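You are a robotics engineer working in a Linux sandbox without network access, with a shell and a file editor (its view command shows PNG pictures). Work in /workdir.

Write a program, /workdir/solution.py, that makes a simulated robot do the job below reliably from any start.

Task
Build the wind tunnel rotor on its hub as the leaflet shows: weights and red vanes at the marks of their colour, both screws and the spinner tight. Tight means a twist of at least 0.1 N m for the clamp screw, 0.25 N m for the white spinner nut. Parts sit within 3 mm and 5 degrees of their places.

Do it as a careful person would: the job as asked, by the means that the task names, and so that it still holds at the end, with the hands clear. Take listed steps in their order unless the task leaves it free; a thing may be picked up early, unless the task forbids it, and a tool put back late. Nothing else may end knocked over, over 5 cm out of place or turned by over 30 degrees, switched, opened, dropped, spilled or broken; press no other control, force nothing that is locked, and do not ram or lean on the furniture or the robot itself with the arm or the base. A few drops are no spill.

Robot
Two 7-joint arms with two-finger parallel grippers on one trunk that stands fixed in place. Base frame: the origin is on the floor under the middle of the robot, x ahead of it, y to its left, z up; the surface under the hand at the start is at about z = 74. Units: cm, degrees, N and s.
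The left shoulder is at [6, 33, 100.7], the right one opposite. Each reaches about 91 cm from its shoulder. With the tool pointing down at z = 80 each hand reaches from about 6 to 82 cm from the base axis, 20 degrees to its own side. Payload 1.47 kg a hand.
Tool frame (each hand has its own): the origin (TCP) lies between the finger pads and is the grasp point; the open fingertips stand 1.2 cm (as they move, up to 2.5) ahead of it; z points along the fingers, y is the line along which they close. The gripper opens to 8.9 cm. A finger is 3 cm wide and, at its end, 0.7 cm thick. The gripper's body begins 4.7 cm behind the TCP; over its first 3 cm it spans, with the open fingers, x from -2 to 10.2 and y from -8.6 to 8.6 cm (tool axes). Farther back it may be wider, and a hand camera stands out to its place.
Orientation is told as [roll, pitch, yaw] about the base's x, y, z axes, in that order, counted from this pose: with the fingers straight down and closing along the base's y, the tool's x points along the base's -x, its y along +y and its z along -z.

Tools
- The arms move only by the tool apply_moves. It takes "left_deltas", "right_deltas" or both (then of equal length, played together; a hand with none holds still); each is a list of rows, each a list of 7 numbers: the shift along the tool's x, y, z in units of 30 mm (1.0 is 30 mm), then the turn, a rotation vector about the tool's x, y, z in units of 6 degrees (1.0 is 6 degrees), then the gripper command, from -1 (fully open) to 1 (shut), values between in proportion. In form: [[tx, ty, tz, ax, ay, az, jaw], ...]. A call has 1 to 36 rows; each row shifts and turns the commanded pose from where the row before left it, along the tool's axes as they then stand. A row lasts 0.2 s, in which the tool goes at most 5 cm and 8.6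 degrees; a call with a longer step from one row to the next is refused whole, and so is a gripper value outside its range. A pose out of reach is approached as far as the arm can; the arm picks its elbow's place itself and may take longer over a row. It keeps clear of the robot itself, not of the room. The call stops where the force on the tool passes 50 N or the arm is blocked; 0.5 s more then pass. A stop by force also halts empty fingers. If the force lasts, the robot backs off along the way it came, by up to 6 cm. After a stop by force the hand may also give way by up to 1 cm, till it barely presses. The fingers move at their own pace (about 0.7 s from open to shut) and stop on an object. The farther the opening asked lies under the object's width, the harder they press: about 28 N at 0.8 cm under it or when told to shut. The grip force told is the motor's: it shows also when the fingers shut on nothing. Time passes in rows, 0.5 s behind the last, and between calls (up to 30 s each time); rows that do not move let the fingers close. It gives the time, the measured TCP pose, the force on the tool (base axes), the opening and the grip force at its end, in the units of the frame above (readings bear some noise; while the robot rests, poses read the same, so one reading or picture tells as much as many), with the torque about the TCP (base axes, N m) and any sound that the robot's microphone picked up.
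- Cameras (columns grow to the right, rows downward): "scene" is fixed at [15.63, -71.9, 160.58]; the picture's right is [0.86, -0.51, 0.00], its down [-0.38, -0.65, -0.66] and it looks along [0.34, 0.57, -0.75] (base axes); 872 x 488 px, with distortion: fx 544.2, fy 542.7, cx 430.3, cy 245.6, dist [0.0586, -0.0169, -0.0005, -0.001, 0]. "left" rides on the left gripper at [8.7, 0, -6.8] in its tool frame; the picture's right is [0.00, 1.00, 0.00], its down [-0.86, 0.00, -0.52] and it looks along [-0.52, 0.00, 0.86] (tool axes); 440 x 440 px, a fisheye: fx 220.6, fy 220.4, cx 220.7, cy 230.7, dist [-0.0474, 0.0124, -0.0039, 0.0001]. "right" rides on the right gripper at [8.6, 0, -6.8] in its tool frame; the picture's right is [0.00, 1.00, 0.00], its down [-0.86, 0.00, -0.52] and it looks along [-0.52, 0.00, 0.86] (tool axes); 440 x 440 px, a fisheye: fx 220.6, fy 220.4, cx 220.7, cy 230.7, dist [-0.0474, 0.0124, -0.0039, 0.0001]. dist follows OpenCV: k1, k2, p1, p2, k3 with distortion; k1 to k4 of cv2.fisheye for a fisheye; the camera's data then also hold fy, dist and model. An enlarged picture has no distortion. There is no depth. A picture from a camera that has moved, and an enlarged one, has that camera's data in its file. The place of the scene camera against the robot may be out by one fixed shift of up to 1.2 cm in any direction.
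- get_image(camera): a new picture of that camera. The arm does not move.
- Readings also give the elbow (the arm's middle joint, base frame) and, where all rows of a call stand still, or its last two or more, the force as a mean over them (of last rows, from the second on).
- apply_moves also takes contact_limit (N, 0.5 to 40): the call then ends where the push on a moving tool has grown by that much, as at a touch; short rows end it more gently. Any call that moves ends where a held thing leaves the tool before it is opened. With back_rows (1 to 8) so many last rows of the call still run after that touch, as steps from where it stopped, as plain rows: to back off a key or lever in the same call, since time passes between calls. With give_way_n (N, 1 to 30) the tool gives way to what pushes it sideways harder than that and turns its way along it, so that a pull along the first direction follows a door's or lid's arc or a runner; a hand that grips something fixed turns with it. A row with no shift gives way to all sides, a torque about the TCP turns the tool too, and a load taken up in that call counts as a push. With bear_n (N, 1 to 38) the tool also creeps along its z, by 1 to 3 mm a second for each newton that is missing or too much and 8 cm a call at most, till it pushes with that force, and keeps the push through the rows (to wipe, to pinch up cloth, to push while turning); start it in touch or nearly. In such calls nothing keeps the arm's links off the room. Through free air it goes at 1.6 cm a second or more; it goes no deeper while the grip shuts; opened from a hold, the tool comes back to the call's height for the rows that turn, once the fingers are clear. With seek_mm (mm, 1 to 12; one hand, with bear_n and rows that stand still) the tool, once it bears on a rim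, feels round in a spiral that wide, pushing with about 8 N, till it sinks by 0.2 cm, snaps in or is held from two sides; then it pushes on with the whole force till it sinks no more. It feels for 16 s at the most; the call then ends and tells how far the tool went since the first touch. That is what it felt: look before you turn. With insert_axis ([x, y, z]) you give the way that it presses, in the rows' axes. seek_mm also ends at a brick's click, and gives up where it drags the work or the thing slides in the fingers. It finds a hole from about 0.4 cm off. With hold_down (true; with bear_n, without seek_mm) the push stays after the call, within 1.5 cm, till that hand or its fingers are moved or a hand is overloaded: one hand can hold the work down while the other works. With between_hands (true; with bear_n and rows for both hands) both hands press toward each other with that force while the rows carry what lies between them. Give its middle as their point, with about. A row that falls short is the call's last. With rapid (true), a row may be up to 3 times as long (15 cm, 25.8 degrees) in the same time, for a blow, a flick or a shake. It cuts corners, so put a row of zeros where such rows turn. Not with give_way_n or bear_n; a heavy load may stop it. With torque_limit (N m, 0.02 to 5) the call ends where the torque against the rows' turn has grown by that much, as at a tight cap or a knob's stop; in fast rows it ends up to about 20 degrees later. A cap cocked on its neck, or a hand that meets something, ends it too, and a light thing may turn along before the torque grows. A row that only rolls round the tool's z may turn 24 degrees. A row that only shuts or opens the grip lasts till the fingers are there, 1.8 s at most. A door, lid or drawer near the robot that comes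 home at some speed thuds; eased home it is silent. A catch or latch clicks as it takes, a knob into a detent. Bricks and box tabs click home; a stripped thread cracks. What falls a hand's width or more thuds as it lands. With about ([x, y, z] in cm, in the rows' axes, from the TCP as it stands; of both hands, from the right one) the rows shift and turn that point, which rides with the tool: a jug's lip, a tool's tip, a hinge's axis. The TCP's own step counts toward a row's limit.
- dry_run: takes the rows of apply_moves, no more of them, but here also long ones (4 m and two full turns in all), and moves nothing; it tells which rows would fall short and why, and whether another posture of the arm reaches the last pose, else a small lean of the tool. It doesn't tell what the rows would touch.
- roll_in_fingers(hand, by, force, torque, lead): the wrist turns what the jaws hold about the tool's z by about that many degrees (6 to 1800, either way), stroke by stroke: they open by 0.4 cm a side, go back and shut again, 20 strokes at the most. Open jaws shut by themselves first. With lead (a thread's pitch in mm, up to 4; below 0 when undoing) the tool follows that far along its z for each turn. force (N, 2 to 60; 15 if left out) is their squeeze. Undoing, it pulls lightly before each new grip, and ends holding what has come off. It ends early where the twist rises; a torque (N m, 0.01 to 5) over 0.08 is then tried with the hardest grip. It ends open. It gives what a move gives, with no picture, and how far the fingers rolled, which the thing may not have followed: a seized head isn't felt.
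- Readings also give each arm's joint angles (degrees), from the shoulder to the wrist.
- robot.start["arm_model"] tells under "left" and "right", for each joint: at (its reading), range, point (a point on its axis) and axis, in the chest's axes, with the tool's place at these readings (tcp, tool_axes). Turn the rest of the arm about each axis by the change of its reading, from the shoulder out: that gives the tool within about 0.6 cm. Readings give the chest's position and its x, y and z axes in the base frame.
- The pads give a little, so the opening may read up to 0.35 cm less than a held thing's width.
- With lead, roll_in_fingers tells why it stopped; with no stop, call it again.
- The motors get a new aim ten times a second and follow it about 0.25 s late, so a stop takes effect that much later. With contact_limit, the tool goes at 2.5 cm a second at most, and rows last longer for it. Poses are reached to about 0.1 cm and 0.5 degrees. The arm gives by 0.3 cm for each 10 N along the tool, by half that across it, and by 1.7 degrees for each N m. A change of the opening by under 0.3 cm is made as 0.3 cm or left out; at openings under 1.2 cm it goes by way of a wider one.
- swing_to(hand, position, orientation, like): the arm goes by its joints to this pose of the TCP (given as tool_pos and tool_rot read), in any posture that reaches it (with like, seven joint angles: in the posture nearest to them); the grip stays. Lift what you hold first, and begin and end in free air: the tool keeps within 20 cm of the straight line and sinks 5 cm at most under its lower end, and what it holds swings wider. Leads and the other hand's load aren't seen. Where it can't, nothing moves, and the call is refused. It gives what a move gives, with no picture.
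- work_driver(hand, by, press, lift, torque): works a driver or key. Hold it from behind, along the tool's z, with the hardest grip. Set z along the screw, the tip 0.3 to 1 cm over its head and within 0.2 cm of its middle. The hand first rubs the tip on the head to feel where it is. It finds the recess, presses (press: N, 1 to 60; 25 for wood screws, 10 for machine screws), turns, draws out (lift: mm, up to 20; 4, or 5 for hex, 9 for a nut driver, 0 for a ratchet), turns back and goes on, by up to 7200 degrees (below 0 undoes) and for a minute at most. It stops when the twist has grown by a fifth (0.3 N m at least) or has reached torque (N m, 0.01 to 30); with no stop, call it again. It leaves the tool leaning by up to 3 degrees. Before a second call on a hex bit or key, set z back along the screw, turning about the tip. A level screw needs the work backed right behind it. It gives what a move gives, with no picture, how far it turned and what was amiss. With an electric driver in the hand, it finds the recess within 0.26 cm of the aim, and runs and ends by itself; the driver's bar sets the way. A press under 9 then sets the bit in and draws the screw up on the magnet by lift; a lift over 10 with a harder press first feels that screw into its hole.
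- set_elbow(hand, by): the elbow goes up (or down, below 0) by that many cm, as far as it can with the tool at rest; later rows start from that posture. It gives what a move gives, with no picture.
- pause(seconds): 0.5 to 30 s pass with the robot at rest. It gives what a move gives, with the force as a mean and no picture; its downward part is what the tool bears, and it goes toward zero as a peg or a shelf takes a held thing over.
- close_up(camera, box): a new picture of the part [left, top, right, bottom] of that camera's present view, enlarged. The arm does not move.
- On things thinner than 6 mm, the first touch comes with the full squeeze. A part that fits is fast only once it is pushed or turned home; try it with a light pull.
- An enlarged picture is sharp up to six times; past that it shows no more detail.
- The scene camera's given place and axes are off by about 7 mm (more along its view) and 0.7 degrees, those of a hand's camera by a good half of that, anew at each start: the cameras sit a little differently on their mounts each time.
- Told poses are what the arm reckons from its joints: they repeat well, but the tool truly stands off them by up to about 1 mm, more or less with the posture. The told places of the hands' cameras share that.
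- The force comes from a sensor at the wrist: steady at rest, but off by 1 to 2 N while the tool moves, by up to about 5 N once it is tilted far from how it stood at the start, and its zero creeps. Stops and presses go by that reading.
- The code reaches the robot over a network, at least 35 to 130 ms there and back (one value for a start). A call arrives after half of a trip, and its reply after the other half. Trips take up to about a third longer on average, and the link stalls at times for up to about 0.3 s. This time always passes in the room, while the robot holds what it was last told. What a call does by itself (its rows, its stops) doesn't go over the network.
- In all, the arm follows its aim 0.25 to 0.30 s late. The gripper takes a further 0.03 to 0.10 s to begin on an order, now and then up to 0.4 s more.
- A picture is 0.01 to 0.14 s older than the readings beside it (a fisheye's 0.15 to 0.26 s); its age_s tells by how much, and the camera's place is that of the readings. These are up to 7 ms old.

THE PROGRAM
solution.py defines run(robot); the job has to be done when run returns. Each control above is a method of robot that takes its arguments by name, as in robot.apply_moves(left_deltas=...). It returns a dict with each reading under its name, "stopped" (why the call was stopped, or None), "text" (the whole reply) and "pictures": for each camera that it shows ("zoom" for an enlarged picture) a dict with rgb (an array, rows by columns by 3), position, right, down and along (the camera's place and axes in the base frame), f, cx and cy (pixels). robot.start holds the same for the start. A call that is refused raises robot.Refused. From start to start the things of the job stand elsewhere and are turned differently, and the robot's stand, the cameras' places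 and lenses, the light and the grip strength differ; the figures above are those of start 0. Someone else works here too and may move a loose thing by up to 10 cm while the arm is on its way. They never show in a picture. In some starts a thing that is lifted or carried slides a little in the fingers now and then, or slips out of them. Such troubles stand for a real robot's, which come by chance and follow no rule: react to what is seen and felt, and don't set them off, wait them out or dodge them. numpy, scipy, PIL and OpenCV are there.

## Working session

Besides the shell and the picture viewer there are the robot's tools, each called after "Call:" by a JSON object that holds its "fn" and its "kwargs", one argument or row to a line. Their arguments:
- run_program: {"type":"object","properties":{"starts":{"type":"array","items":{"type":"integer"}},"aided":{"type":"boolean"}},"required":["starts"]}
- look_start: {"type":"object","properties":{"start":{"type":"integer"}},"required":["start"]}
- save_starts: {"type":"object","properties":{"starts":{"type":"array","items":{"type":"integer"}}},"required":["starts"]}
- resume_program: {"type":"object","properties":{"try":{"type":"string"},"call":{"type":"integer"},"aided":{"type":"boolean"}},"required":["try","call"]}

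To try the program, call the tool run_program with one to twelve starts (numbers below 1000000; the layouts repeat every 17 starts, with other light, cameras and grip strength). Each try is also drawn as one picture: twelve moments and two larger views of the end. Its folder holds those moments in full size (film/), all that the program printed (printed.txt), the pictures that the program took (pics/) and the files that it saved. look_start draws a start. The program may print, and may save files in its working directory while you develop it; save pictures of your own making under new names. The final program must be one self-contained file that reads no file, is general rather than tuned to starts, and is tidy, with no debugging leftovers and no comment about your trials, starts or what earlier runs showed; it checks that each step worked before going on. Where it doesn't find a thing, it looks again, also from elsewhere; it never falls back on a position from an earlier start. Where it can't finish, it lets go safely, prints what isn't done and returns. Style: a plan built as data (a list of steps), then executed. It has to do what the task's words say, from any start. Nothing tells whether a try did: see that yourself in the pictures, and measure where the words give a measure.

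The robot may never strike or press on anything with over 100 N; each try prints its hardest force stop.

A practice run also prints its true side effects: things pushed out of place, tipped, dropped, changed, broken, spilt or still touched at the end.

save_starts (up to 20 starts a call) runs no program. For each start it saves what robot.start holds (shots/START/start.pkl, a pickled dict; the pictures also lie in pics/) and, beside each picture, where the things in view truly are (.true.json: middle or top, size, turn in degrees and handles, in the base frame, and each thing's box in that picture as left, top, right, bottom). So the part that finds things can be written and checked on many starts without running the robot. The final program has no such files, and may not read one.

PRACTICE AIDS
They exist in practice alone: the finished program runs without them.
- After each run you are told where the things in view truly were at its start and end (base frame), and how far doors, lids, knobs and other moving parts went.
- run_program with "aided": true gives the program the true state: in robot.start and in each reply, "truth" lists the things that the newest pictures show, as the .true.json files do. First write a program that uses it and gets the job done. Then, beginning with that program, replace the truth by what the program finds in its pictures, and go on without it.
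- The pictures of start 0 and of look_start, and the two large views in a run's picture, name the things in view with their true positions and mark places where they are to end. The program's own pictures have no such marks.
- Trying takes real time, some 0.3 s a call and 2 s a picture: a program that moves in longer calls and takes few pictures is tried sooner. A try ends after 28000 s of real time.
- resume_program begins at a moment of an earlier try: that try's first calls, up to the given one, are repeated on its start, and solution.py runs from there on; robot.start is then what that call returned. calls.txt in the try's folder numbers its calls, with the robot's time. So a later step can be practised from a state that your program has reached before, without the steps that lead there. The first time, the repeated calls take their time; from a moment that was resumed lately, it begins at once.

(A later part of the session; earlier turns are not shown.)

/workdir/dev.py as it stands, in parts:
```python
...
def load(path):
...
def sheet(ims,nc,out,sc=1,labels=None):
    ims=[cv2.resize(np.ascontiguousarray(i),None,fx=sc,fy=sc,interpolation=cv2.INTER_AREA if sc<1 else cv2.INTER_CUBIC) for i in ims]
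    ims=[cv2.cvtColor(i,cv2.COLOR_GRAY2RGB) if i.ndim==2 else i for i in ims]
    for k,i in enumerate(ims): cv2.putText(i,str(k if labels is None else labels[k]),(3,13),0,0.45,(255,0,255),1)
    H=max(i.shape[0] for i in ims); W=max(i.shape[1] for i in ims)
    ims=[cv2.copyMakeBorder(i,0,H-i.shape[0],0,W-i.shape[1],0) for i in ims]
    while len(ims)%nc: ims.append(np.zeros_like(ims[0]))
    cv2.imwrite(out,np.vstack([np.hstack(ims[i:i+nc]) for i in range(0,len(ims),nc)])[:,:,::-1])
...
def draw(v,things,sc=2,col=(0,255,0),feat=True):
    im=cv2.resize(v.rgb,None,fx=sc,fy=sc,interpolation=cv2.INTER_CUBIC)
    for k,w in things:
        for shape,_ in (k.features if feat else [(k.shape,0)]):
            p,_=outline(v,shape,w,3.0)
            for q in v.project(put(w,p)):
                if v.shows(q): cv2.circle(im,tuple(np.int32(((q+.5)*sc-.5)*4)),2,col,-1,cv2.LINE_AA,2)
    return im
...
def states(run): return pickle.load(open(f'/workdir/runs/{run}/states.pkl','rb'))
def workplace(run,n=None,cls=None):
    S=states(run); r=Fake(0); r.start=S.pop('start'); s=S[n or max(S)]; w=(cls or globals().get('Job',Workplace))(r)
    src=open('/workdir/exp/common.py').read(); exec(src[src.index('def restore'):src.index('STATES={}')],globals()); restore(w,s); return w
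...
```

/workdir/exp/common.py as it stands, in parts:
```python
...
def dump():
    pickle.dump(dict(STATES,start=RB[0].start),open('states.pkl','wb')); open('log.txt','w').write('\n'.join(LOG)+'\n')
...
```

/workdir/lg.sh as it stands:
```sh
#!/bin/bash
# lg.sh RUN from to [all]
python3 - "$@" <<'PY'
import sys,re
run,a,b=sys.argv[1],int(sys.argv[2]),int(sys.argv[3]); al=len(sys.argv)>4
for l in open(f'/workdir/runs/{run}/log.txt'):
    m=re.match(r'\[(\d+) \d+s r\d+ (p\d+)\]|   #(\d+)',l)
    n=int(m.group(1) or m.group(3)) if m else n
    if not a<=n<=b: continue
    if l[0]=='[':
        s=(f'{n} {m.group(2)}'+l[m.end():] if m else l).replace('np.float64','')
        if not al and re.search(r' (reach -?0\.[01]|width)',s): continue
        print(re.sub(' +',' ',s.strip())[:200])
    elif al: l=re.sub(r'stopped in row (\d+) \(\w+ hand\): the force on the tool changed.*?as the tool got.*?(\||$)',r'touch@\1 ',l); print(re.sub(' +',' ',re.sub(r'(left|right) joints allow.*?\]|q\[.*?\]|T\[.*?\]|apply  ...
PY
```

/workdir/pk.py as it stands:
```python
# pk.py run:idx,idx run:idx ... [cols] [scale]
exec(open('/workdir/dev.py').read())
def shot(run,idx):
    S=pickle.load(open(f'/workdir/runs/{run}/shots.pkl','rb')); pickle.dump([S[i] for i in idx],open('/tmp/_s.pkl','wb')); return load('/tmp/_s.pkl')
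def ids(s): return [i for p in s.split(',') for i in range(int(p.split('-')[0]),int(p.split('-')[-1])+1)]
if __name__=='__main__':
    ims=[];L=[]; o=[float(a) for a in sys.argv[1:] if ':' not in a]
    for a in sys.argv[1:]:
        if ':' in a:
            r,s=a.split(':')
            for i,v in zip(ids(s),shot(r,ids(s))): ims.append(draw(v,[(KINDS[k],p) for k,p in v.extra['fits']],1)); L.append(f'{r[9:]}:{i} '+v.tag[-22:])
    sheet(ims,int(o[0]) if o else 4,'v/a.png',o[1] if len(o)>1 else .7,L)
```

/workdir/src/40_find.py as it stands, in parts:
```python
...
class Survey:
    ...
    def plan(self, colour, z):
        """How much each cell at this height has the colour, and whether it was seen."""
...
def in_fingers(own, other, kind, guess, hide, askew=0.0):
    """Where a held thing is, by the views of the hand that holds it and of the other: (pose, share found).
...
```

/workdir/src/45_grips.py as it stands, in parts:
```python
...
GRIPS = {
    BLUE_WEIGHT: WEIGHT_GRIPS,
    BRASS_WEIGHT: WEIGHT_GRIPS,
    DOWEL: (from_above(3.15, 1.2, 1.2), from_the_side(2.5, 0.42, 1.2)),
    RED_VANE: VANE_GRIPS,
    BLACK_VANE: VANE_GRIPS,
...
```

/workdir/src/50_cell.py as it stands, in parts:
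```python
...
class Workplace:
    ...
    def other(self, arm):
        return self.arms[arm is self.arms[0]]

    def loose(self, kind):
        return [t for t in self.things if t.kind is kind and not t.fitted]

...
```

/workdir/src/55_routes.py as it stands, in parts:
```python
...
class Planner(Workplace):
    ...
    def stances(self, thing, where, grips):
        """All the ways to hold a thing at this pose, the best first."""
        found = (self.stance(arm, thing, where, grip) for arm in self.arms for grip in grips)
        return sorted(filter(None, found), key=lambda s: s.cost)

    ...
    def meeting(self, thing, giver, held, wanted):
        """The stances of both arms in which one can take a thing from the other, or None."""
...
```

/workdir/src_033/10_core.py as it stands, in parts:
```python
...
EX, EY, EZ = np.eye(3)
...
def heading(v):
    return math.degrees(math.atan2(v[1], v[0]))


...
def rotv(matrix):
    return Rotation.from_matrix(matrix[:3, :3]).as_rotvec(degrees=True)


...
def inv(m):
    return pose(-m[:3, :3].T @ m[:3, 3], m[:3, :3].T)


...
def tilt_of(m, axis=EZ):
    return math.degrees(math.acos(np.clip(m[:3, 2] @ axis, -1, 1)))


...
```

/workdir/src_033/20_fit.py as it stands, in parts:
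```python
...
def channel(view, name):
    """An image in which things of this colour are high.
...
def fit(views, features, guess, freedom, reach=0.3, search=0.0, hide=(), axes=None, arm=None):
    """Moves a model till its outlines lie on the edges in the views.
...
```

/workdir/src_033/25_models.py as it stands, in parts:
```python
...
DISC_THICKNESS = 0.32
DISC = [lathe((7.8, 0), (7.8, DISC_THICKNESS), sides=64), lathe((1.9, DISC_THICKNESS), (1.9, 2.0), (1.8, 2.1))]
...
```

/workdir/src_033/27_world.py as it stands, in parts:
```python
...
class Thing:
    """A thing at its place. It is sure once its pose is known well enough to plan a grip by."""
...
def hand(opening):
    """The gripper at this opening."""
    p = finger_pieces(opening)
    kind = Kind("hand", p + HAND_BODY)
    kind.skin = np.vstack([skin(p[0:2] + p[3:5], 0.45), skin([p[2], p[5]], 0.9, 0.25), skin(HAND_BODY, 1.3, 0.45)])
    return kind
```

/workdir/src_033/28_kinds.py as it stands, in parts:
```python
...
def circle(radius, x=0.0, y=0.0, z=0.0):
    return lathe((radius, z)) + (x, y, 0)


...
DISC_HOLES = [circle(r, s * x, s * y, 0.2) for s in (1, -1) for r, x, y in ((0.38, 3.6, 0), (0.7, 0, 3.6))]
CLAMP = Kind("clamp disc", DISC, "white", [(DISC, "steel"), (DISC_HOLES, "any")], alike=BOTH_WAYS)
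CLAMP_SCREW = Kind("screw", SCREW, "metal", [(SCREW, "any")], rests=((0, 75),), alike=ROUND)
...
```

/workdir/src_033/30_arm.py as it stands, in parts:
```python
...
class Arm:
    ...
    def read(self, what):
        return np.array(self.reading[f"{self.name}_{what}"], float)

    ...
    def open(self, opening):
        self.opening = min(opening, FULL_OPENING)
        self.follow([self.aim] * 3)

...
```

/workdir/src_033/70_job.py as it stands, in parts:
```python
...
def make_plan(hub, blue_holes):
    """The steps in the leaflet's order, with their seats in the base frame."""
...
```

```bash
cd /workdir && cat > t55.py <<'E'
exec(open('dev.py').read())
np.set_printoptions(precision=2)
f,o=GRIPS[CLAMP_SCREW]
for run in ('036_start41','036_start50','036_start56','036_start3'):
    w=workplace(run); plan=make_plan(w.hub,w.blue_holes); t=(w.loose(CLAMP_SCREW)+[Thing(CLAMP_SCREW,np.eye(4))])[0]
    print(run,t.middle,heading(t.where[:3,2]))
    print(' starts',[(s.arm.name,o.index(s.grip),round(s.cost,1)) for s in w.stances(t,t.where,o)])
    for k in (15,16): print(' ends',round(heading(plan[k].seat[:3,3]-w.hub[:3,3])),[(s.arm.name,f.index(s.grip),float(round(s.cost,1))) for s in w.stances(t,plan[k].seat,f[2:])])
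    print(' meet (taker)',[(w.other(a).name,i,j) for a in w.arms for i in (0,1) for j in range(2,6) if w.meeting(t,a,o[i],f[j])])
E
python3 t55.py; python3 pk.py 036_start56:110-114 036_start56:115-117 4 0.7; ./lg.sh 036_start59 200 275 a | tail -42; grep -n -B3 -A1 "closed to 0" runs/036_start3/log.txt | cut -c1-200
```

```text
036_start41 [39.25  6.41 74.24] -122.74335762539108
 starts []
 ends 98 [('right', 5, 3.9), ('left', 4, 4.0), ('right', 4, 4.1), ('left', 5, 4.2), ('left', 3, 4.6), ('right', 2, 4.7), ('right', 3, 4.9), ('left', 2, 4.9)]
 ends -82 [('left', 5, 3.9), ('right', 4, 4.0), ('right', 5, 4.1), ('left', 4, 4.2), ('right', 3, 4.7), ('right', 2, 4.8), ('left', 3, 5.0), ('left', 2, 5.0)]
 meet (taker) [('right', 0, 2), ('right', 0, 3), ('right', 0, 4), ('right', 0, 5), ('right', 1, 3), ('right', 1, 5), ('left', 0, 2), ('left', 0, 3), ('left', 0, 4), ('left', 0, 5), ('left', 1, 3), ('left', 1, 5)]
036_start50 [ 51.12 -20.34  74.86] 15.529214915963818
 starts []
 ends 93 [('right', 5, 3.9), ('left', 4, 4.0), ('right', 4, 4.1), ('left', 5, 4.1), ('left', 3, 4.6), ('right', 2, 4.7), ('right', 3, 4.9), ('left', 2, 4.9)]
 ends -87 [('left', 5, 3.9), ('right', 4, 4.0), ('right', 5, 4.1), ('left', 4, 4.2), ('right', 3, 4.6), ('left', 2, 4.8), ('right', 2, 4.9), ('left', 3, 4.9)]
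 meet (taker) [('right', 0, 2), ('right', 0, 3), ('right', 0, 4), ('right', 0, 5), ('right', 1, 3), ('right', 1, 5), ('left', 0, 2), ('left', 0, 3), ('left', 0, 4), ('left', 0, 5), ('left', 1, 3), ('left', 1, 5)]
036_start56 [ 49.08 -21.08  74.88] -164.87078508403619
 starts []
 ends 90 [('right', 5, 3.9), ('right', 4, 4.1), ('left', 3, 4.6), ('right', 2, 4.7), ('right', 3, 4.8), ('left', 2, 4.9)]
 ends -90 [('left', 5, 3.9), ('right', 4, 4.0), ('right', 5, 4.1), ('left', 4, 4.2), ('right', 3, 4.7), ('right', 2, 4.8)]
 meet (taker) [('right', 0, 2), ('right', 0, 3), ('right', 0, 4), ('right', 0, 5), ('right', 1, 3), ('right', 1, 5), ('left', 0, 2), ('left', 0, 3), ('left', 0, 4), ('left', 0, 5), ('left', 1, 3), ('left', 1, 5)]
036_start3 [61.15 -8.45 74.85] 23.35363357438097
 starts []
 ends 98 [('right', 5, 3.9), ('left', 4, 4.0), ('right', 4, 4.1), ('left', 5, 4.2), ('left', 3, 4.6), ('right', 2, 4.7), ('right', 3, 4.8), ('left', 2, 5.0)]
 ends -82 [('left', 5, 3.9), ('right', 4, 4.0), ('right', 5, 4.0), ('left', 4, 4.2), ('right', 3, 4.7), ('right', 2, 4.8)]
 meet (taker) [('right', 0, 2), ('right', 0, 3), ('right', 0, 4), ('right', 0, 5), ('right', 1, 3), ('right', 1, 5), ('left', 0, 2), ('left', 0, 3), ('left', 0, 4), ('left', 0, 5), ('left', 1, 3), ('left', 1, 5)]
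 #240 l 1 p[78.44 28.23 92.05] r[29.2 7.4 -158.4] F[0.6 0.5 -0.3] w8.88 g0.1 
241 p54 examined clamp disc [82.34 19.42 75.05] [ 0.01 -0.17 0.16] 0.48 0.76
241 p54 route clamp disc [82.35 19.25 75.21] [('left', 3.8, 12.1)]
 #242 l 16 p[79.9 23.93 83.49] r[0.2 -39.5 -61.9] F[0.7 0.4 -0.3] w5.01 g0.1 
243 p55 sight clamp disc [-0.03 -0.04] 0.29 0.74
 #244 l 17 contact_limit: 4.0 p[81.97 19.71 77.68] r[0.1 -39.5 -61.4] F[0.6 0.7 -0.4] w5.01 g0.1 
244 p55 reach 0.04 [ 0.06 -0.07 -0.04]
245 p56 sight clamp disc [ 0.09 -0.15] 0.35 0.67
 #246 l 3 p[82.04 19.71 77.75] r[0.2 -39.5 -61.5] F[2.2 0.7 1.7] w3.81 g27.7 
246 p56 width 3.81 3.80
 #247 l 5 contact_limit: 25 p[81.97 19.71 79.15] r[0.1 -39.4 -61.4] F[0.7 0.5 -3.3] w3.81 g27.8 
 #248 l 36 p[61.5 -12.07 87.03] r[-23.6 4.6 82.7] F[0.7 0.4 -3.2] w3.81 g28.1 
 #249 l 18 p[51.86 -27.05 94.06] r[-0.1 -40.1 -13.0] F[0.6 0.5 -3.4] w3.81 g28.0 
250 p57 load [-0.07 0.01 -0.23] 0.16 0.26
 #251 r 10 p[55.22 -38.7 101.61] r[-8.5 -28.9 114.2] F[-0.3 -0.4 -0.2] w8.88 g0.1 
 #252 r 1 p[55.23 -38.69 101.64] r[-8.5 -28.9 114.3] F[-0.3 -0.3 -0.3] w8.88 g0.0 
 #254 r 10 p[33.0 -45.01 114.09] r[-0.1 -0.2 160.0] F[-0.1 -0.2 -0.4] w8.88 g0.0 
255 p59 load2 [-0.6 0.16 0.47] 10.25 0.41 1
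 #256 l 3 p[51.61 -27.13 92.75] r[1.8 -30.1 -16.3] F[0.6 0.4 -3.0] w3.81 g27.8 
 #257 l 2 p[51.63 -27.16 92.65] r[1.7 -30.1 -16.3] F[0.6 0.5 -3.2] w3.81 g28.0 
 #258 l 27 contact_limit: 4.0 p[51.76 -27.13 91.11] r[1.5 -30.1 -16.1] F[3.0 -0.3 -4.2] w3.81 g27.7 touch@7 touch@7
258 p59 insert clamp disc 5.38 [ 3. -0.3 -4.2] [0.14 0.03]
 #259 l 3 bear_n: 8 seek_mm: 3.5 insert_axis: [0.5015107371594573 -0.022647024014736172 0.8648549547855141] p[52.2 -27.16 87.03] r[1.3 -28.4 -14.6] F[1.1 0.1 -2.0] w3.81 g28.0 stopped in row 3 (left hand): it sank and bears again or is held from two sides; the
 #260 l 9 contact_limit: 4.0 p[52.2 -27.16 87.03] r[1.3 -28.4 -14.7] F[0.7 0.1 -2.2] w3.81 g27.9 touch@3 touch@3
260 p59 insert clamp disc 1.30 [ 0.7 0.1 -2.2] [ 0.58 -0. ]
 #261 l 3 bear_n: 8 seek_mm: 3.5 insert_axis: [0.47562420907027514 -0.01995688059944599 0.8794221595246587] p[52.24 -27.06 85.84] r[0.2 -28.2 -13.8] F[0.1 0.8 -1.7] w3.81 g27.7 stopped in row 3 (left hand): it sank and bears again or is held from two sides; th
 #262 l 5 contact_limit: 4.0 p[52.26 -27.07 85.84] r[0.2 -28.3 -13.7] F[0.4 0.5 -2.4] w3.81 g28.0 touch@3 touch@3
262 p59 insert clamp disc 0.11 [ 0.4 0.5 -2.4] [0.64 0.09]
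 #263 l 3 p[52.26 -27.06 85.83] r[0.2 -28.2 -13.8] F[0.7 0.4 -0.5] w4.45 g0.1 
 #264 l 5 p[48.83 -26.23 92.45] r[0.2 -28.3 -13.8] F[0.6 0.4 -0.3] w4.45 g0.1 
 #265 l 29 p[32.85 44.92 114.12] r[-0.1 0.1 -160.0] F[0.5 0.3 -0.4] w4.45 g0.0 
 #266 r 15 p[52.4 -26.53 89.77] r[0.2 -0.3 167.1] F[-9.3 6.2 12.3] w2.8 g11.4 
 #267 r 1 contact_limit: 1 p[52.4 -26.54 89.78] r[0.2 -0.3 167.0] F[-0.8 -1.3 1.2] w2.77 g10.8 touch@1 touch@1
267 p59 TROUBLE fit clamp disc 1 the right arm met something on its way
 #268 r 3 p[52.4 -26.54 89.78] r[0.2 -0.3 167.0] F[-0.1 -0.1 0.1] w3.36 g0.0 
 #269 r 5 p[52.43 -26.53 97.21] r[0.1 -0.3 167.0] F[-0.3 -0.5 -0.2] w3.36 g0.0 
269 p59 STEP fit clamp disc 1
269 p59 examined clamp disc [ 52.42 -27.12 83.11]
 #270 r 17 p[53.65 -59.26 121.31] r[-0.1 14.8 150.9] F[-0.1 -0.1 0.0] w8.85 g0.2 
 #271 r 1 p[53.65 -59.23 121.32] r[0.0 14.8 151.0] F[-0.1 -0.1 0.1] w8.85 g0.1 
 #273 r 12 p[55.79 -30.44 121.26] r[0.2 15.1 130.2] F[0.0 -0.2 0.2] w8.85 g0.1 
 #274 r 1 p[55.79 -30.47 121.26] r[0.2 15.1 130.2] F[0.0 -0.2 0.2] w8.85 g0.1 
165-[193 337s r303 p52] sight dowel pin [0. 0.] 0.00 0.00
166-   #194 apply r 3 {} p[35.84, 19.64, 80.29] r[0.3, 0.1, 9.5] F[-0.1, 0.2, 0.0] T[-0.03, 0.0, 0.0] w0.0 g22.8 q[44, 38, 20, 93, -15, 51, -120]  right joints allow a turn about the tool's z of: [330
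167-[194 338s r304 p52] width 0.00 1.20
168:[194 338s r304 p52] TROUBLE fit dowel pin 2 the fingers closed to 0.0 cm, which is not the dowel pin's width
169-   #195 apply r 5 {} p[35.87, 19.62, 87.78] r[0.3, 0.1, 9.5] F[0.0, -0.1, 0.0] T[0.0, 0.01, -0.01] w0.0 g22.8 q[43, 32, 22, 90, -13, 60, -121]  right joints allow a turn about the tool's z of: [33
--
372-[381 755s r681 p93] sight screw [-0.07  0.06] 0.58 0.81
373-   #382 apply r 3 {} p[48.33, 21.1, 77.36] r[1.6, -9.1, 100.6] F[-0.6, -0.2, 6.0] T[0.03, 0.0, 0.0] w0.39 g25.6 q[26, 60, 37, 70, -29, 55, 142]  right joints allow a turn about the tool's z of: [6
374-[382 757s r682 p93] width 0.39 1.30
375:[382 757s r682 p93] TROUBLE cycle the fingers closed to 0.4 cm, which is not the screw's width
376-   #383 apply r 3 {} p[48.33, 21.09, 77.36] r[1.6, -9.1, 100.6] F[-0.2, -0.3, -0.1] T[0.05, 0.0, -0.01] w0.99 g0.2 q[27, 60, 37, 71, -29, 55, 142]  right joints allow a turn about the tool's z of:
```

View /workdir/v/a.png

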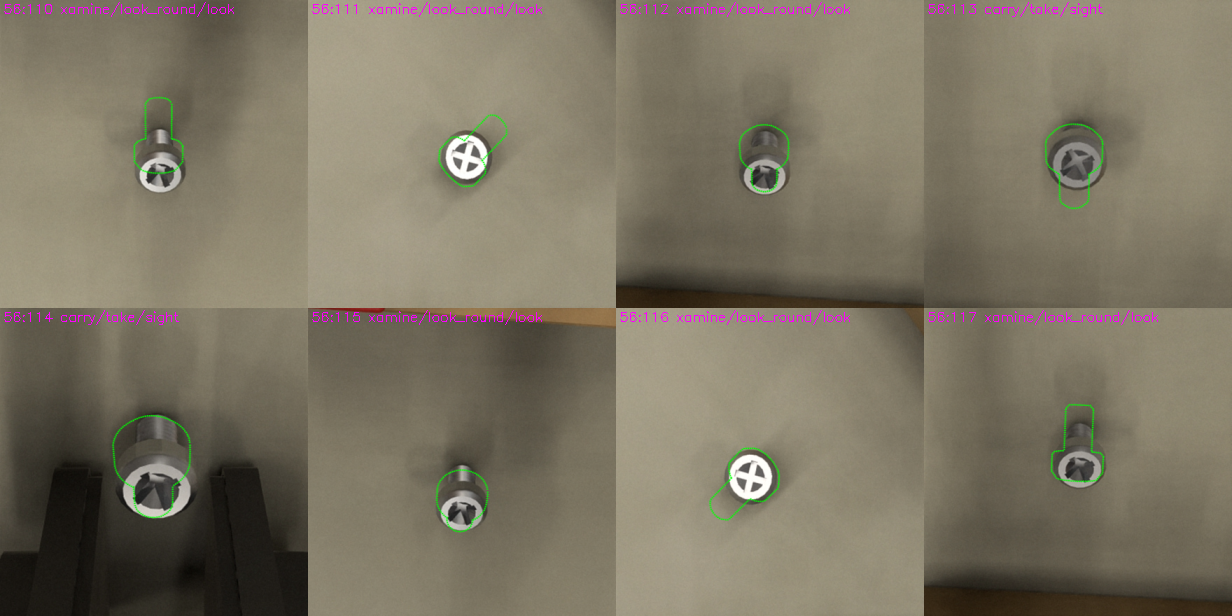

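```bash
cd /workdir && sed -n 1,255p src/40_find.py
```

```text
# ---------------------------------------------------------- finding things

class Survey:
    """Views of one area, laid over each other as seen from above."""

    CELL = 0.25

    def __init__(self, views, low, high, known=(), floor=BENCH):
        if not views:
            raise Lost("no camera gets a view of the place")
        self.views, self.low, self.floor = views, np.array(low, float), floor
        self.size = tuple(int(n) for n in (np.array(high) - low) / self.CELL)
        self.weights = []
        for view in views:
            pixels = np.stack(np.meshgrid(*(np.arange(n) for n in view.size)), -1)
            steep = np.maximum(-view.rays(pixels)[..., 2], 0) ** 8
            self.weights.append(steep.astype(np.float32))
        self.cover(known)
        self.bare = self.bench = np.ones(self.size[::-1], np.uint8)

    def find_bench(self):
        """Marks where the bench is, and where it is bare."""
        other, seen = self.plan("not bench", BENCH)
        bare = cv2.morphologyEx(np.uint8((other < 0.3) * seen), cv2.MORPH_OPEN, np.ones((5, 5)))
        count, labels, stats, _ = cv2.connectedComponentsWithStats(bare)
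        if count < 2:
            raise Lost("the bench is not to be seen")
        self.bare = np.uint8(labels == 1 + np.argmax(stats[1:, cv2.CC_STAT_AREA]))
        top = cv2.fillConvexPoly(0 * bare, cv2.convexHull(cv2.findNonZero(self.bare)), 1)
        self.bench = cv2.erode(top, np.ones((7, 7)))
        return self

    def rule_out(self, place, radius):
        """Notes that the bench is not free round this place."""
        cv2.circle(self.bench, self.cells(place).tolist(), int(radius / self.CELL), 0, -1)

    def cover(self, things):
        """Leaves out what the fingers and these things hide; of wooden things, only their holes."""
        pieces = [piece for thing in things if thing.kind not in (TRAY_KIND, RACK_KIND) for piece in thing.pieces]
        for thing in (t for t in things if t.kind in LEDGES):
            pieces += placed(thing.where @ shift(z=LEDGES[thing.kind] + 0.1), SPOTS[thing.kind])
        pieces = [piece for piece in pieces if piece[:, 2].max() > self.floor + 0.05]
        for view, weight in zip(self.views, self.weights):
            weight[cv2.dilate(silhouette(view, pieces + view.fingers), np.ones((5, 5), np.uint8)) > 0] = 0

    def plan(self, colour, z):
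        """How much each cell at this height has the colour, and whether it was seen."""
        total, weights = 0.0, 1e-9
        cells = np.array([[self.CELL, 0, self.low[0]], [0, self.CELL, self.low[1]], [0, 0, z], [0, 0, 1]])
        for view, weight in zip(self.views, self.weights):
            lens = np.array([[view.f[0], 0, view.centre[0]], [0, view.f[1], view.centre[1]], [0, 0, 1]])
            weight = weight * (1 - 0.99 * channel(view, "glare")) if colour == "yellow" else weight
            both = cv2.warpPerspective(cv2.merge([channel(view, colour) * weight, weight]),
                                       lens @ inv(view.pose)[:3] @ cells, self.size,
                                       flags=cv2.INTER_LINEAR | cv2.WARP_INVERSE_MAP)
            total, weights = total + both[..., 0], weights + both[..., 1]
        return total / weights, (weights > 1e-3).astype(np.float32)

    def point(self, column, row, z=BENCH):
        return np.array([*(self.low + self.CELL * np.array([column, row])), z])

    def cells(self, points):
        return np.round((np.asarray(points)[..., :2] - self.low) / self.CELL).astype(np.int32)

    def peaks(self, plan, z, apart):
        """The high values of a plan and their places, the highest first."""
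        plan = plan.copy()
        while True:
            row, column = np.unravel_index(plan.argmax(), plan.shape)
            yield float(plan[row, column]), self.point(column, row, z)
            cv2.circle(plan, (int(column), int(row)), int(apart / self.CELL), 0, -1)

    def stencil(self, pieces, radius):
        n = int(radius / self.CELL)
        mask = np.zeros((2 * n + 1, 2 * n + 1), np.uint8)
        for piece in pieces:
            corners = piece[:, :2] / self.CELL + n
            cv2.fillConvexPoly(mask, np.round(corners[hull_of(corners)] * 16).astype(np.int32), 1, shift=4)
        return mask

    def matches(self, kind, rest, most, least=0.2):
        """The places where a thing that lies this way may be: (score, pose), the best first."""
        mark = kind.marked(rest)
        middle = middle_of(mark)
        reach = np.linalg.norm((np.vstack(mark) - middle)[:, :2], axis=1).max()
        colour, seen = self.plan(kind.colour, middle[2])
        around = colour = colour + 0.3 * (1 - seen)
        if kind.colour == "metal" and self.floor == BENCH:
            # Shadows look like metal too, but have no bare bench round them.
            around = np.maximum(colour, 1.5 * self.plan("clutter", middle[2])[0] + 1 - seen)
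        rim = cv2.getStructuringElement(cv2.MORPH_ELLIPSE, (2 * int(2.5 + reach / 4) + 1,) * 2)
        circular = kind is CLAMP or kind.round and tilt_of(rest) < 1
        yaws = np.arange(0, 360, 360 if circular else min(30, round(45 / reach)))
        best, best_yaw = np.zeros_like(colour), np.zeros_like(colour)
        for yaw in yaws:
            inside = self.stencil(placed(turn(z=yaw) @ pose(-middle), mark), reach + 2.5)
            band = cv2.dilate(inside, rim) - inside
            score = cv2.filter2D(colour, -1, inside / inside.sum()) - cv2.filter2D(around, -1, band / band.sum())
            best_yaw[score > best] = yaw
            best = np.maximum(best, score)
        peaks = itertools.islice(self.peaks(best * self.bench, middle[2], 1.2 + 0.3 * reach), most)
        return [(score, pose(place) @ turn(z=best_yaw.T[tuple(self.cells(place))]) @ pose(-middle) @ rest)
                for score, place in peaks if score > least]


def spot_hub(survey):
    """The best match for the hub's coloured marks: (score up to 1, pose)."""
    top = BENCH + HUB_HEIGHT
    red, vivid, white = (survey.plan(colour, top)[0] for colour in ("red", "vivid", "white"))
    face = survey.stencil([HUB_BODY], 9).astype(np.float32)
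    best = (0.0, None)
    for yaw in range(-90, 90, 5):
        score = cv2.filter2D(white, -1, face / face.sum())
        for plan, (shape, _) in zip((vivid, red), HUB_MARKS):
            marks = survey.stencil(placed(turn(z=yaw), shape), 9)
            score *= np.maximum(cv2.filter2D(plan, -1, (1.2 * marks - 0.2 * face) / marks.sum()), 0)
        score, place = next(survey.peaks(score, top, 1))
        if score > best[0]:
            best = (score, pose(place) @ turn(z=yaw))
    return best


def best_views(views, point, most=3):
    """The views that show this point best."""
    def merit(view):
        off = np.abs(view.project(point) / view.size - 0.5).max()
        return unit(view.eye - point)[2] - 2 * max(off - 0.3, 0)
    return sorted((v for v in views if v.shows(v.project(point), 5)), key=merit, reverse=True)[:most]


def presence(views, colour, pieces):
    """How much of this colour the views show where these pieces are."""
    shares = [cv2.mean(channel(view, colour), silhouette(view, pieces))[0]
              for view in best_views(views, middle_of(pieces))]
    return float(np.mean(shares)) if shares else 0.0


def grain(views, thing, known):
    """How much fine pattern, such as a thread's, there is on a thing in the view that shows least of it."""
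    grains = []
    for view in best_views(views, thing.middle):
        scale, light = view.scale(thing.middle), np.log(tints(view)[3] + 0.1)
        inside = cv2.erode(silhouette(view, thing.pieces), np.ones((int(0.25 * scale),) * 2)) > 0
        if inside.any() and exposure([view], thing, known) > 0.7:
            fine, coarse = (cv2.GaussianBlur(light, (0, 0), blur * scale) for blur in (0.012, 0.05))
            grains.append(np.median(np.abs(fine - coarse)[inside]))
    return min(grains, default=0.0)


def exposure(views, thing, known):
    """The share of a thing that the known ones do not hide in these views."""
    points = put(thing.where, thing.kind.skin[:, :3])
    return float(np.mean([~np.any([other.hides(points, view.eye) for other in known], 0) for view in views] or 0))


def weigh(views, kind, guess, freedom, search, known):
    """The thing that fits these views best near the guess, with a quality from 0 to 1."""
    mark = kind.marked(guess)
    clear = [view for view in best_views(views, middle_of(mark), 4)
             if kind is not BRASS_WEIGHT or presence([view], "glare", mark) < 0.5]
    views = best_views(clear or views, middle_of(mark))
    where, share = fit(views, kind.features, guess, freedom, 0.35, search, known)
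    return Thing(kind, where, share * min(1.0, 2 * presence(views, kind.colour, kind.marked(where))))


def is_new(thing, known):
    return all(norm(thing.middle - other.middle) > 0.5 + 0.5 * min(thing.kind.radius, other.kind.radius)
               for other in known if other.kind.radius < 2 * thing.kind.radius)


def is_at_rest(thing, known):
    """Whether a thing lies on something, and is not a round part that is sunk into it."""
    def room(things):
        return clearance(things, thing.kind.skin, [thing.where])
    return room(known) < 0.7 and not (thing.kind.round and room([t for t in known if t.kind in LEDGES]) < -0.5)


def in_holders(survey, kind, known, seats=()):
    """What may be parts of this kind at their places in the tray or the rack, or in these seats."""
    holder, slots = SLOTS.get(kind, (None, []))
    places = [*seats, *(thing.where @ slot for thing in known if thing.kind is holder for slot in slots)]
    freedom = PLAY_IN_SLOT.get(kind, (0.1, 0.1, 0, 0, 0, 0 if kind.round else 2))
    return [weigh(survey.views, kind, where, freedom, 0, known) for where in places
            if is_new(Thing(kind, where), known) and presence(survey.views, kind.colour, kind.marked(where)) > 0.2]


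def lying_near(views, kind, guess, known, propped):
    """The thing that lies near the guess, flat or propped up by something."""
    freedom = (1, 1, 2, 15, 15, 15) if propped else (1, 1, 0, 0, 0, 10)
    search = 2.0 if propped else 2.5 if kind is LEAFLET else 0.6
    thing = weigh(views, kind, guess, freedom, search, known)
    in_sight = min(1.0, 0.3 + 1.4 * exposure(best_views(views, thing.middle), thing, known))
    thing.quality = (thing.quality * in_sight - 0.08 * propped) * is_at_rest(thing, known)
    return thing


def lying_about(survey, kind, known, propped=False):
    """What may be things of this kind lying on the survey's floor."""
    matches = [match for rest in kind.rests for match in survey.matches(kind, kind.settled(rest, survey.floor), 3)]
    things = []
    for (score, where), spin in itertools.product(matches, SPINS.get(kind, (0,))):
        centre = pose(middle_of(kind.marked(where)))
        where = centre @ turn(z=spin) @ inv(centre) @ where
        faces_away = kind is LEAFLET and where[:2, 0] @ unit(where[:2, 3]) < 0.4
        if score > 0.55 * max(s for s, _ in matches) and not faces_away and is_new(Thing(kind, where), known):
            things.append(lying_near(survey.views, kind, where, known, propped))
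            things[-1].quality *= min(1.0, 0.3 + 1.3 * score)
    return things


def rolled_over(views, vane, known):
    """The other ways in which a vane may lie along the same line."""
    return [lying_near(views, vane.kind, vane.where @ BLADE_AXIS @ turn(x=roll) @ inv(BLADE_AXIS), known, True)
            for roll in range(0, 360, 30)]


def on_ledges(views, kind, known):
    """What may be parts of this kind that have fallen onto the tray, the rack, the hub or the disc."""
    things = []
    for bearer in (t for t in known if t.kind in LEDGES and kind in GRIPS):
        seeing = [view for view in views if silhouette(view, bearer.pieces, 0.1).any()]
        middle, half = bearer.middle[:2], bearer.kind.radius + 2 * kind.radius
        if len(seeing) > 1:
            survey = Survey(seeing, middle - half, middle + half, known, bearer.where[2, 3] + LEDGES[bearer.kind])
            things += lying_about(survey, kind, known) + lying_about(survey, kind, known, propped=True)
    return things


def spot(survey, kind, count, known):
    """Up to count things of this kind that are not among the known ones."""
    found, maybe = [], in_holders(survey, kind, known)

    def accept(least, sure_from=0.45):
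        before = len(found)
        for thing in sorted(maybe, key=lambda t: -t.quality):
            if len(found) < count and thing.quality > least and is_new(thing, known + found):
                thing.sure = thing.quality > sure_from and tilt_of(thing.where) < 1 and kind is not CLAMP
                found.append(thing)
                survey.cover([thing])
        return len(found) > before

    accept(0.4)
    while len(found) < count:
        maybe += lying_about(survey, kind, known + found)
        if not accept(0.12 if kind is LEAFLET else 0.25):
            maybe += on_ledges(survey.views, kind, known + found)
            accept(0.3, sure_from=1)
            break
    return found


def identify(views, kind, place, known, seats):
    """The likeliest thing of this kind in close views of a place, or None."""
```

```bash
cd /workdir && grep "examined screw\|TROUBLE" runs/036_start41/log.txt | cut -c1-130; grep -n "examined dowel\|sight dowel\|route dowel" runs/036_start3/log.txt | cut -c1-150
```

```text
[309 541s r516 p64] examined screw [39.35  6.52 74.46] [-0.1  -0.11 -0.22] 87.07 0.76
[386 729s r684 p81] TROUBLE cycle there is no way to bring the screw to its place
[473 947s r878 p101] TROUBLE cycle there is no way to bring the screw to its place
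116:[153 236s r224 p45] route dowel pin [36.68 15.53 76.8 ] [('left', 1.2, np.float64(1.7))]
119:[156 267s r241 p46] sight dowel pin [ 0.12 -0.02] 0.37 0.96
122:[158 271s r244 p47] sight dowel pin [ 0.03 -0.13] 1.25 0.99
153:[183 313s r284 p48] route dowel pin [36.06 19.74 76.8 ] [('right', 1.2, 1.6)]
157:[187 327s r295 p49] sight dowel pin [-0.14 -0.05] 0.16 0.47
160:[189 331s r298 p50] sight dowel pin [0. 0.] 0.00 0.00
162:[191 332s r299 p51] sight dowel pin [-0.09 -0.08] 0.08 0.40
165:[193 337s r303 p52] sight dowel pin [0. 0.] 0.00 0.00
179:[206 362s r323 p55] examined dowel pin [35.83 19.61 76.8 ] [ 5.28  5.62 -2.2 ] 90.00 0.18
186:[215 379s r336 p58] examined dowel pin [41.11 25.23 74.6 ] [-0.3  -0.58  1.6 ] 0.00 0.87
187:[215 379s r336 p58] route dowel pin [40.81 24.64 76.2 ] [('left', 1.2, np.float64(1.6))]
189:[217 386s r341 p59] sight dowel pin [0.03 0.09] 0.51 0.90
192:[219 390s r344 p60] sight dowel pin [0.06 0.06] 1.44 0.97
```

```bash
cd /workdir && python3 pk.py 036_start41:61-63 036_start3:48-49,90-92 036_start59:51-53,56-58 5 0.6
```

```text
(no output)
```

View /workdir/v/a.png

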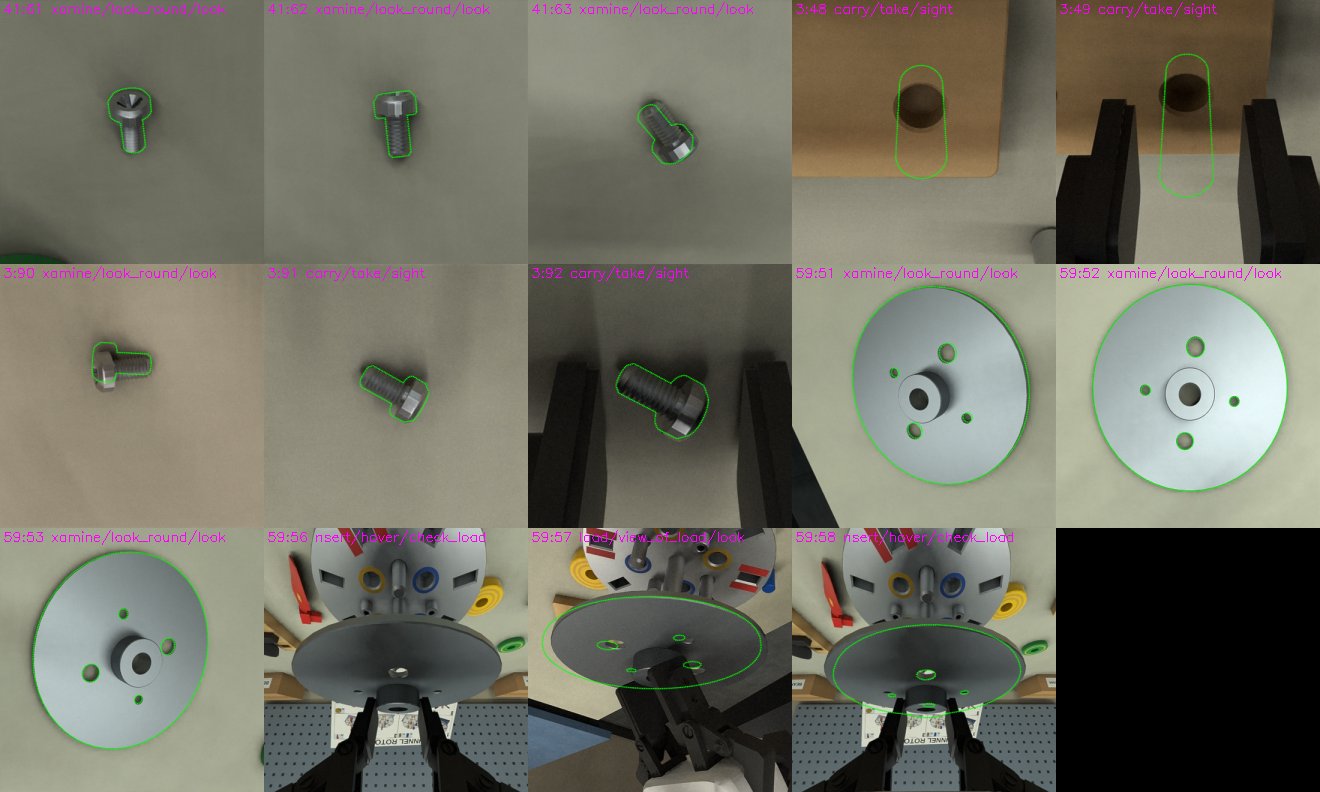

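```bash
cd /workdir && cat > t56.py <<'E'
# disc load checks replayed
exec(open('pk.py').read().split("if __name")[0])
import re,os
def cases():
    if os.path.exists('data/dl.pkl'): return pickle.load(open('data/dl.pkl','rb'))
    out=[]
    for f in sorted(sum((glob.glob(f'runs/{r}_*/log.txt') for r in ('024','025','026','032','036')),[])):
        kind=None; S=None
        for l in open(f):
            m=re.match(r'\[(\d+) .*? p(\d+)\] (.*)',l)
            if not m: continue
            n,p,t=m.groups(); p=int(p)
            if t.startswith('route'): kind=t.split()[1]
            if kind=='clamp' and t.startswith('load'):
                v=[float(x) for x in re.findall(r'-?\d+\.\d*',t)]; S=S or pickle.load(open(f[:-7]+'shots.pkl','rb'))
                if t.startswith('load '): out.append([f.split('/')[1],int(n),p,[S[p-1]],v,S[p-2]])
                else: out[-1][3]+=S[p-2:p]
    pickle.dump(out,open('data/dl.pkl','wb')); return out
np.set_printoptions(precision=2)
if __name__=='__main__':
  for run,n,p,s,v,prev in cases():
    pickle.dump(s,open('/tmp/_h.pkl','wb')); vs=load('/tmp/_h.pkl'); a=vs[0]
    if not prev['fits'] or 'sight' not in prev['tag']: continue
    nom=a.tool@inv(prev['tool'])@prev['fits'][-1][1]; r=inv(a.tool)@nom; r[1,3]=0; nom=a.tool@r
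    pitch=tilt_of(a.tool,-EZ); out=''
    for F in (CLAMP.features,[(DISC,'any'),(DISC_HOLES,'any')]):
        w,sh=fit([a],F,nom,(.08,.05,.1,0,0,2),.2,.5,(),a.tool[:3,:3]); out+=f' | {(inv(a.tool)@w-r)[:3,3]} {sh:.2f}'
    if pitch>10 or len(s)>1 or v[4]<.7: print(run,p,'%2.0f'%pitch,len(s),v[4],out)
E
python3 t56.py
```

```text
024_start6 168 20 1 0.85  | [0.   0.01 0.03] 0.87 | [ 0.   -0.03 -0.01] 0.80
024_start8 119 40 1 0.69  | [ 0.02 -0.04 -0.06] 0.69 | [ 0.03 -0.01 -0.12] 0.70
025_start22 156 20 3 0.71  | [ 0.12 -0.02  0.3 ] 0.74 | [ 0.13 -0.    0.22] 0.81
025_start24 146  0 1 0.59  | [-0.   -0.02  0.06] 0.58 | [ 0.   -0.03  0.02] 0.69
025_start25 119 40 1 0.72  | [ 0.   -0.04 -0.02] 0.76 | [-0.   -0.01 -0.06] 0.77
026_start39 121 20 1 0.75  | [-0.1  -0.03  0.07] 0.75 | [ 0.07  0.04 -0.09] 0.82
026_start41 130  0 3 0.82  | [ 0.05 -0.    0.46] 0.83 | [0.08 0.1  0.34] 0.43
026_start42 119 40 1 0.71  | [-0.03  0.01 -0.02] 0.71 | [-0.02  0.01 -0.08] 0.67
036_start56 61 20 1 0.89  | [-0.01 -0.   -0.  ] 0.87 | [-0.08 -0.02 -0.08] 0.74
036_start59 57 40 3 0.26  | [-0.03 -0.03 -0.19] 0.23 | [-0.1   0.01 -0.06] 0.23
```

```bash
cd /workdir && cat > t57.py <<'E'
exec(open('t56.py').read().split("\nif __name")[0])
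ims=[]
for run,n,p,s,v,prev in cases():
    if len(s)<3 and run!='026_start42': continue
    pickle.dump(s,open('/tmp/_h.pkl','wb')); vs=load('/tmp/_h.pkl'); a=vs[-1]
    nom=a.tool@inv(prev['tool'])@prev['fits'][-1][1]; r=inv(a.tool)@nom; r[1,3]=0; nom=a.tool@r
    if len(s)<3: ims+=[draw(a,[(CLAMP,nom)],1),np.uint8(channel(a,'steel')*255)]; continue
    hide=[Thing(hand(3.8),a.tool)]; F0=CLAMP.features
    if '59' in run: ims+=[draw(x,[(CLAMP,nom)],1) for x in vs[1:]]+[np.uint8(channel(x,'steel')*255) for x in vs[1:]]
    for F in (F0,[(DISC,'any'),(DISC_HOLES,'any')]):
        CLAMP.features=F; w,sh=in_fingers(a,vs[1],CLAMP,nom,hide); print(run,(inv(a.tool)@w-r)[:3,3],a.tool[:3,:3].T@rotv(w@inv(nom)),round(sh,2))
    CLAMP.features=F0
    if '59' in run: ims+=[draw(x,[(CLAMP,w)],1) for x in vs[1:]]
sheet(ims,4,'v/a.png',.8)
E
python3 t57.py
```

```text
025_start22 [ 1.79 -0.01 -0.65] [ 0.37 31.44 -1.39] 0.42
025_start22 [ 1.9   0.22 -0.67] [ 0.18 32.02 -0.58] 0.48
026_start41 [ 0.07 -0.    0.44] [-0.01  0.26 -4.  ] 0.74
026_start41 [ 0.04 -0.03  0.46] [-0.33  0.65 -3.69] 0.8
036_start59 [-0.36  0.05  0.26] [-0.38 -8.73 -3.4 ] 0.42
036_start59 [-0.09 -0.03  0.09] [-0.03 -5.27  0.06] 0.75
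```

View /workdir/v/a.png

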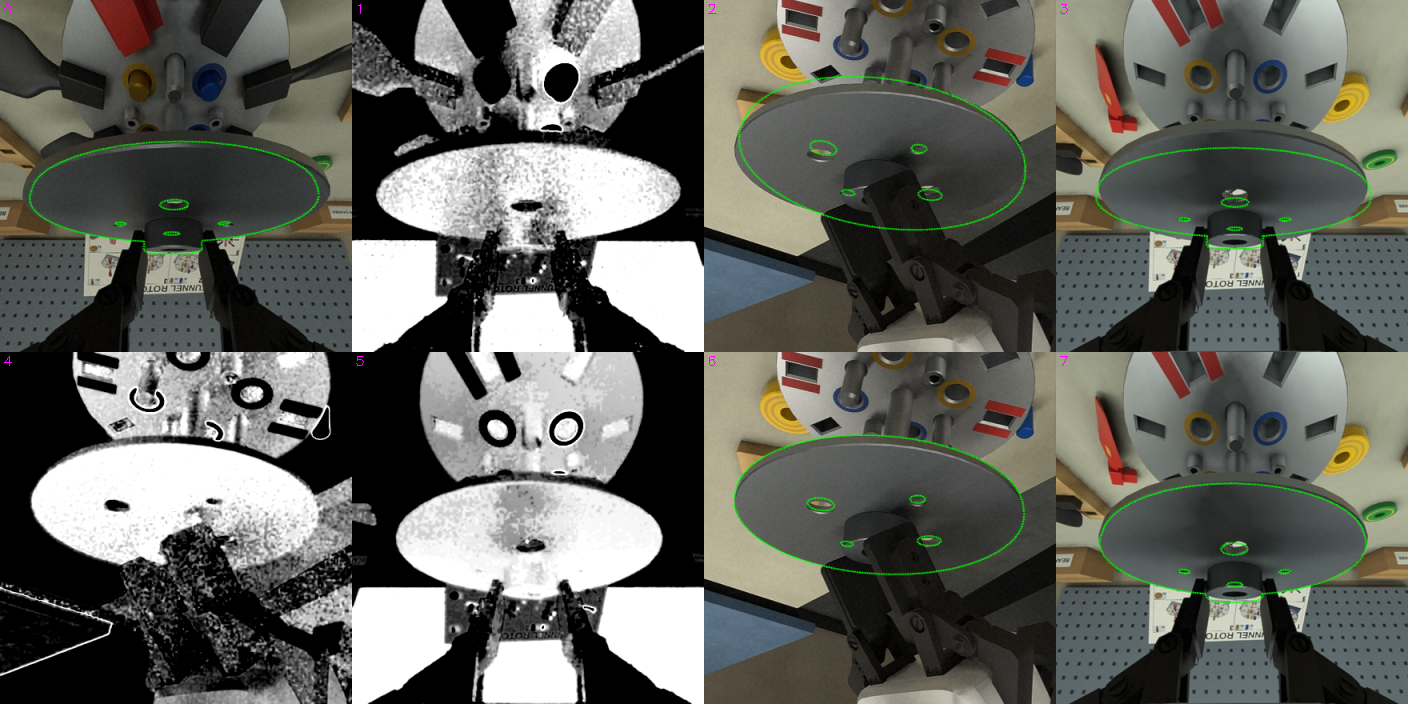

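```bash
cd /workdir && grep -A6 "route clamp" <(grep -v "^   #" runs/025_start22/log.txt) | cut -c1-150; cat > t57.py <<'E'
exec(open('t56.py').read().split("\nif __name")[0])
ims=[]; TOP=[circle(7.8,z=DISC_THICKNESS),DISC[1]]
for run,n,p,s,v,prev in cases():
    if len(s)<3: continue
    pickle.dump(s,open('/tmp/_h.pkl','wb')); vs=load('/tmp/_h.pkl'); a=vs[-1]
    nom=a.tool@inv(prev['tool'])@prev['fits'][-1][1]; r=inv(a.tool)@nom; r[1,3]=0; nom=a.tool@r
    w=workplace(run,max(k for k in states(run) if k!='start' and k<=n))
    hide=[Thing(hand(3.8),a.tool)]+[t for t in w.things if t.kind is not CLAMP]; F0=CLAMP.features
    if '22' in run: ims+=[draw(x,[(CLAMP,nom)],1) for x in vs[1:]]+[np.uint8(channel(x,'steel')*255) for x in vs[1:]]
    for F in (F0,[(DISC,'any'),(DISC_HOLES,'any')],[(TOP,'steel'),(DISC_HOLES,'any')],[(TOP,'steel'),(DISC,'any'),(DISC_HOLES,'any')]):
        CLAMP.features=F; w,sh=in_fingers(a,vs[1],CLAMP,nom,hide); print(run,(inv(a.tool)@w-r)[:3,3],a.tool[:3,:3].T@rotv(w@inv(nom)),round(sh,2))
        if '22' in run and len(F)==3: ims+=[draw(x,[(CLAMP,w)],1) for x in vs[1:]]
    CLAMP.features=F0
sheet(ims,3,'v/a.png',.8)
E
python3 t57.py
```

```text
[328 645s r715 p69] route clamp disc [72.6   5.42 75.05] [('left', 3.8, 5.4)]
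[330 656s r721 p70] sight clamp disc [0.11 0.08] 0.34 0.83
[331 660s r724 p70] reach -0.01 [0.   0.04 0.01]
[332 660s r725 p71] sight clamp disc [ 0.06 -0.07] 3.53 0.71
[333 662s r727 p71] width 3.76 3.80
[339 681s r752 p71] route red vane [ 71.88 -27.65  75.19] [('right', 1.8, 0.9), ('left', 1.8, 4.5)]
[342 690s r759 p72] sight red vane [-0.04 -0.  ] 0.40 0.68
--
[700 1571s r1633 p153] route clamp disc [59.95 34.98 75.05] [('left', 3.8, 7.3)]
[702 1580s r1639 p154] sight clamp disc [-0.    0.19] 0.12 0.83
[703 1584s r1642 p154] reach 0.04 [-0.01  0.04 -0.04]
[704 1584s r1642 p155] sight clamp disc [-0.12  0.  ] 1.48 0.58
[705 1586s r1644 p155] width 3.80 3.80
[709 1597s r1658 p156] load [0.12 0.01 0.29] 0.69 0.71
[713 1606s r1669 p157] load2 [ 0.15 -0.    0.19] 1.44 0.55 1
025_start22 [ 1.79 -0.01 -0.65] [ 0.37 31.44 -1.39] 0.42
025_start22 [ 1.9   0.22 -0.67] [ 0.18 32.02 -0.58] 0.48
025_start22 [ 1.69 -0.06 -0.31] [ 0.5  30.47 -2.03] 0.4
025_start22 [-3.17  0.2   0.68] [  0.65 -46.63   1.45] 0.35
026_start41 [ 0.07 -0.    0.44] [-0.01  0.26 -4.  ] 0.74
026_start41 [ 0.04 -0.03  0.46] [-0.33  0.65 -3.69] 0.8
026_start41 [ 0.1  -0.01  0.45] [-0.04  0.17 -3.73] 0.72
026_start41 [ 0.06 -0.01  0.47] [-0.04  0.54 -3.66] 0.78
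036_start59 [-0.36  0.05  0.26] [-0.38 -8.73 -3.4 ] 0.42
036_start59 [-0.09 -0.03  0.09] [-0.03 -5.27  0.06] 0.75
036_start59 [-0.18 -0.05 -0.  ] [-0.   -2.66 -0.07] 0.36
036_start59 [0.02 0.13 0.29] [-0.11 -7.2  -0.37] 0.52
```

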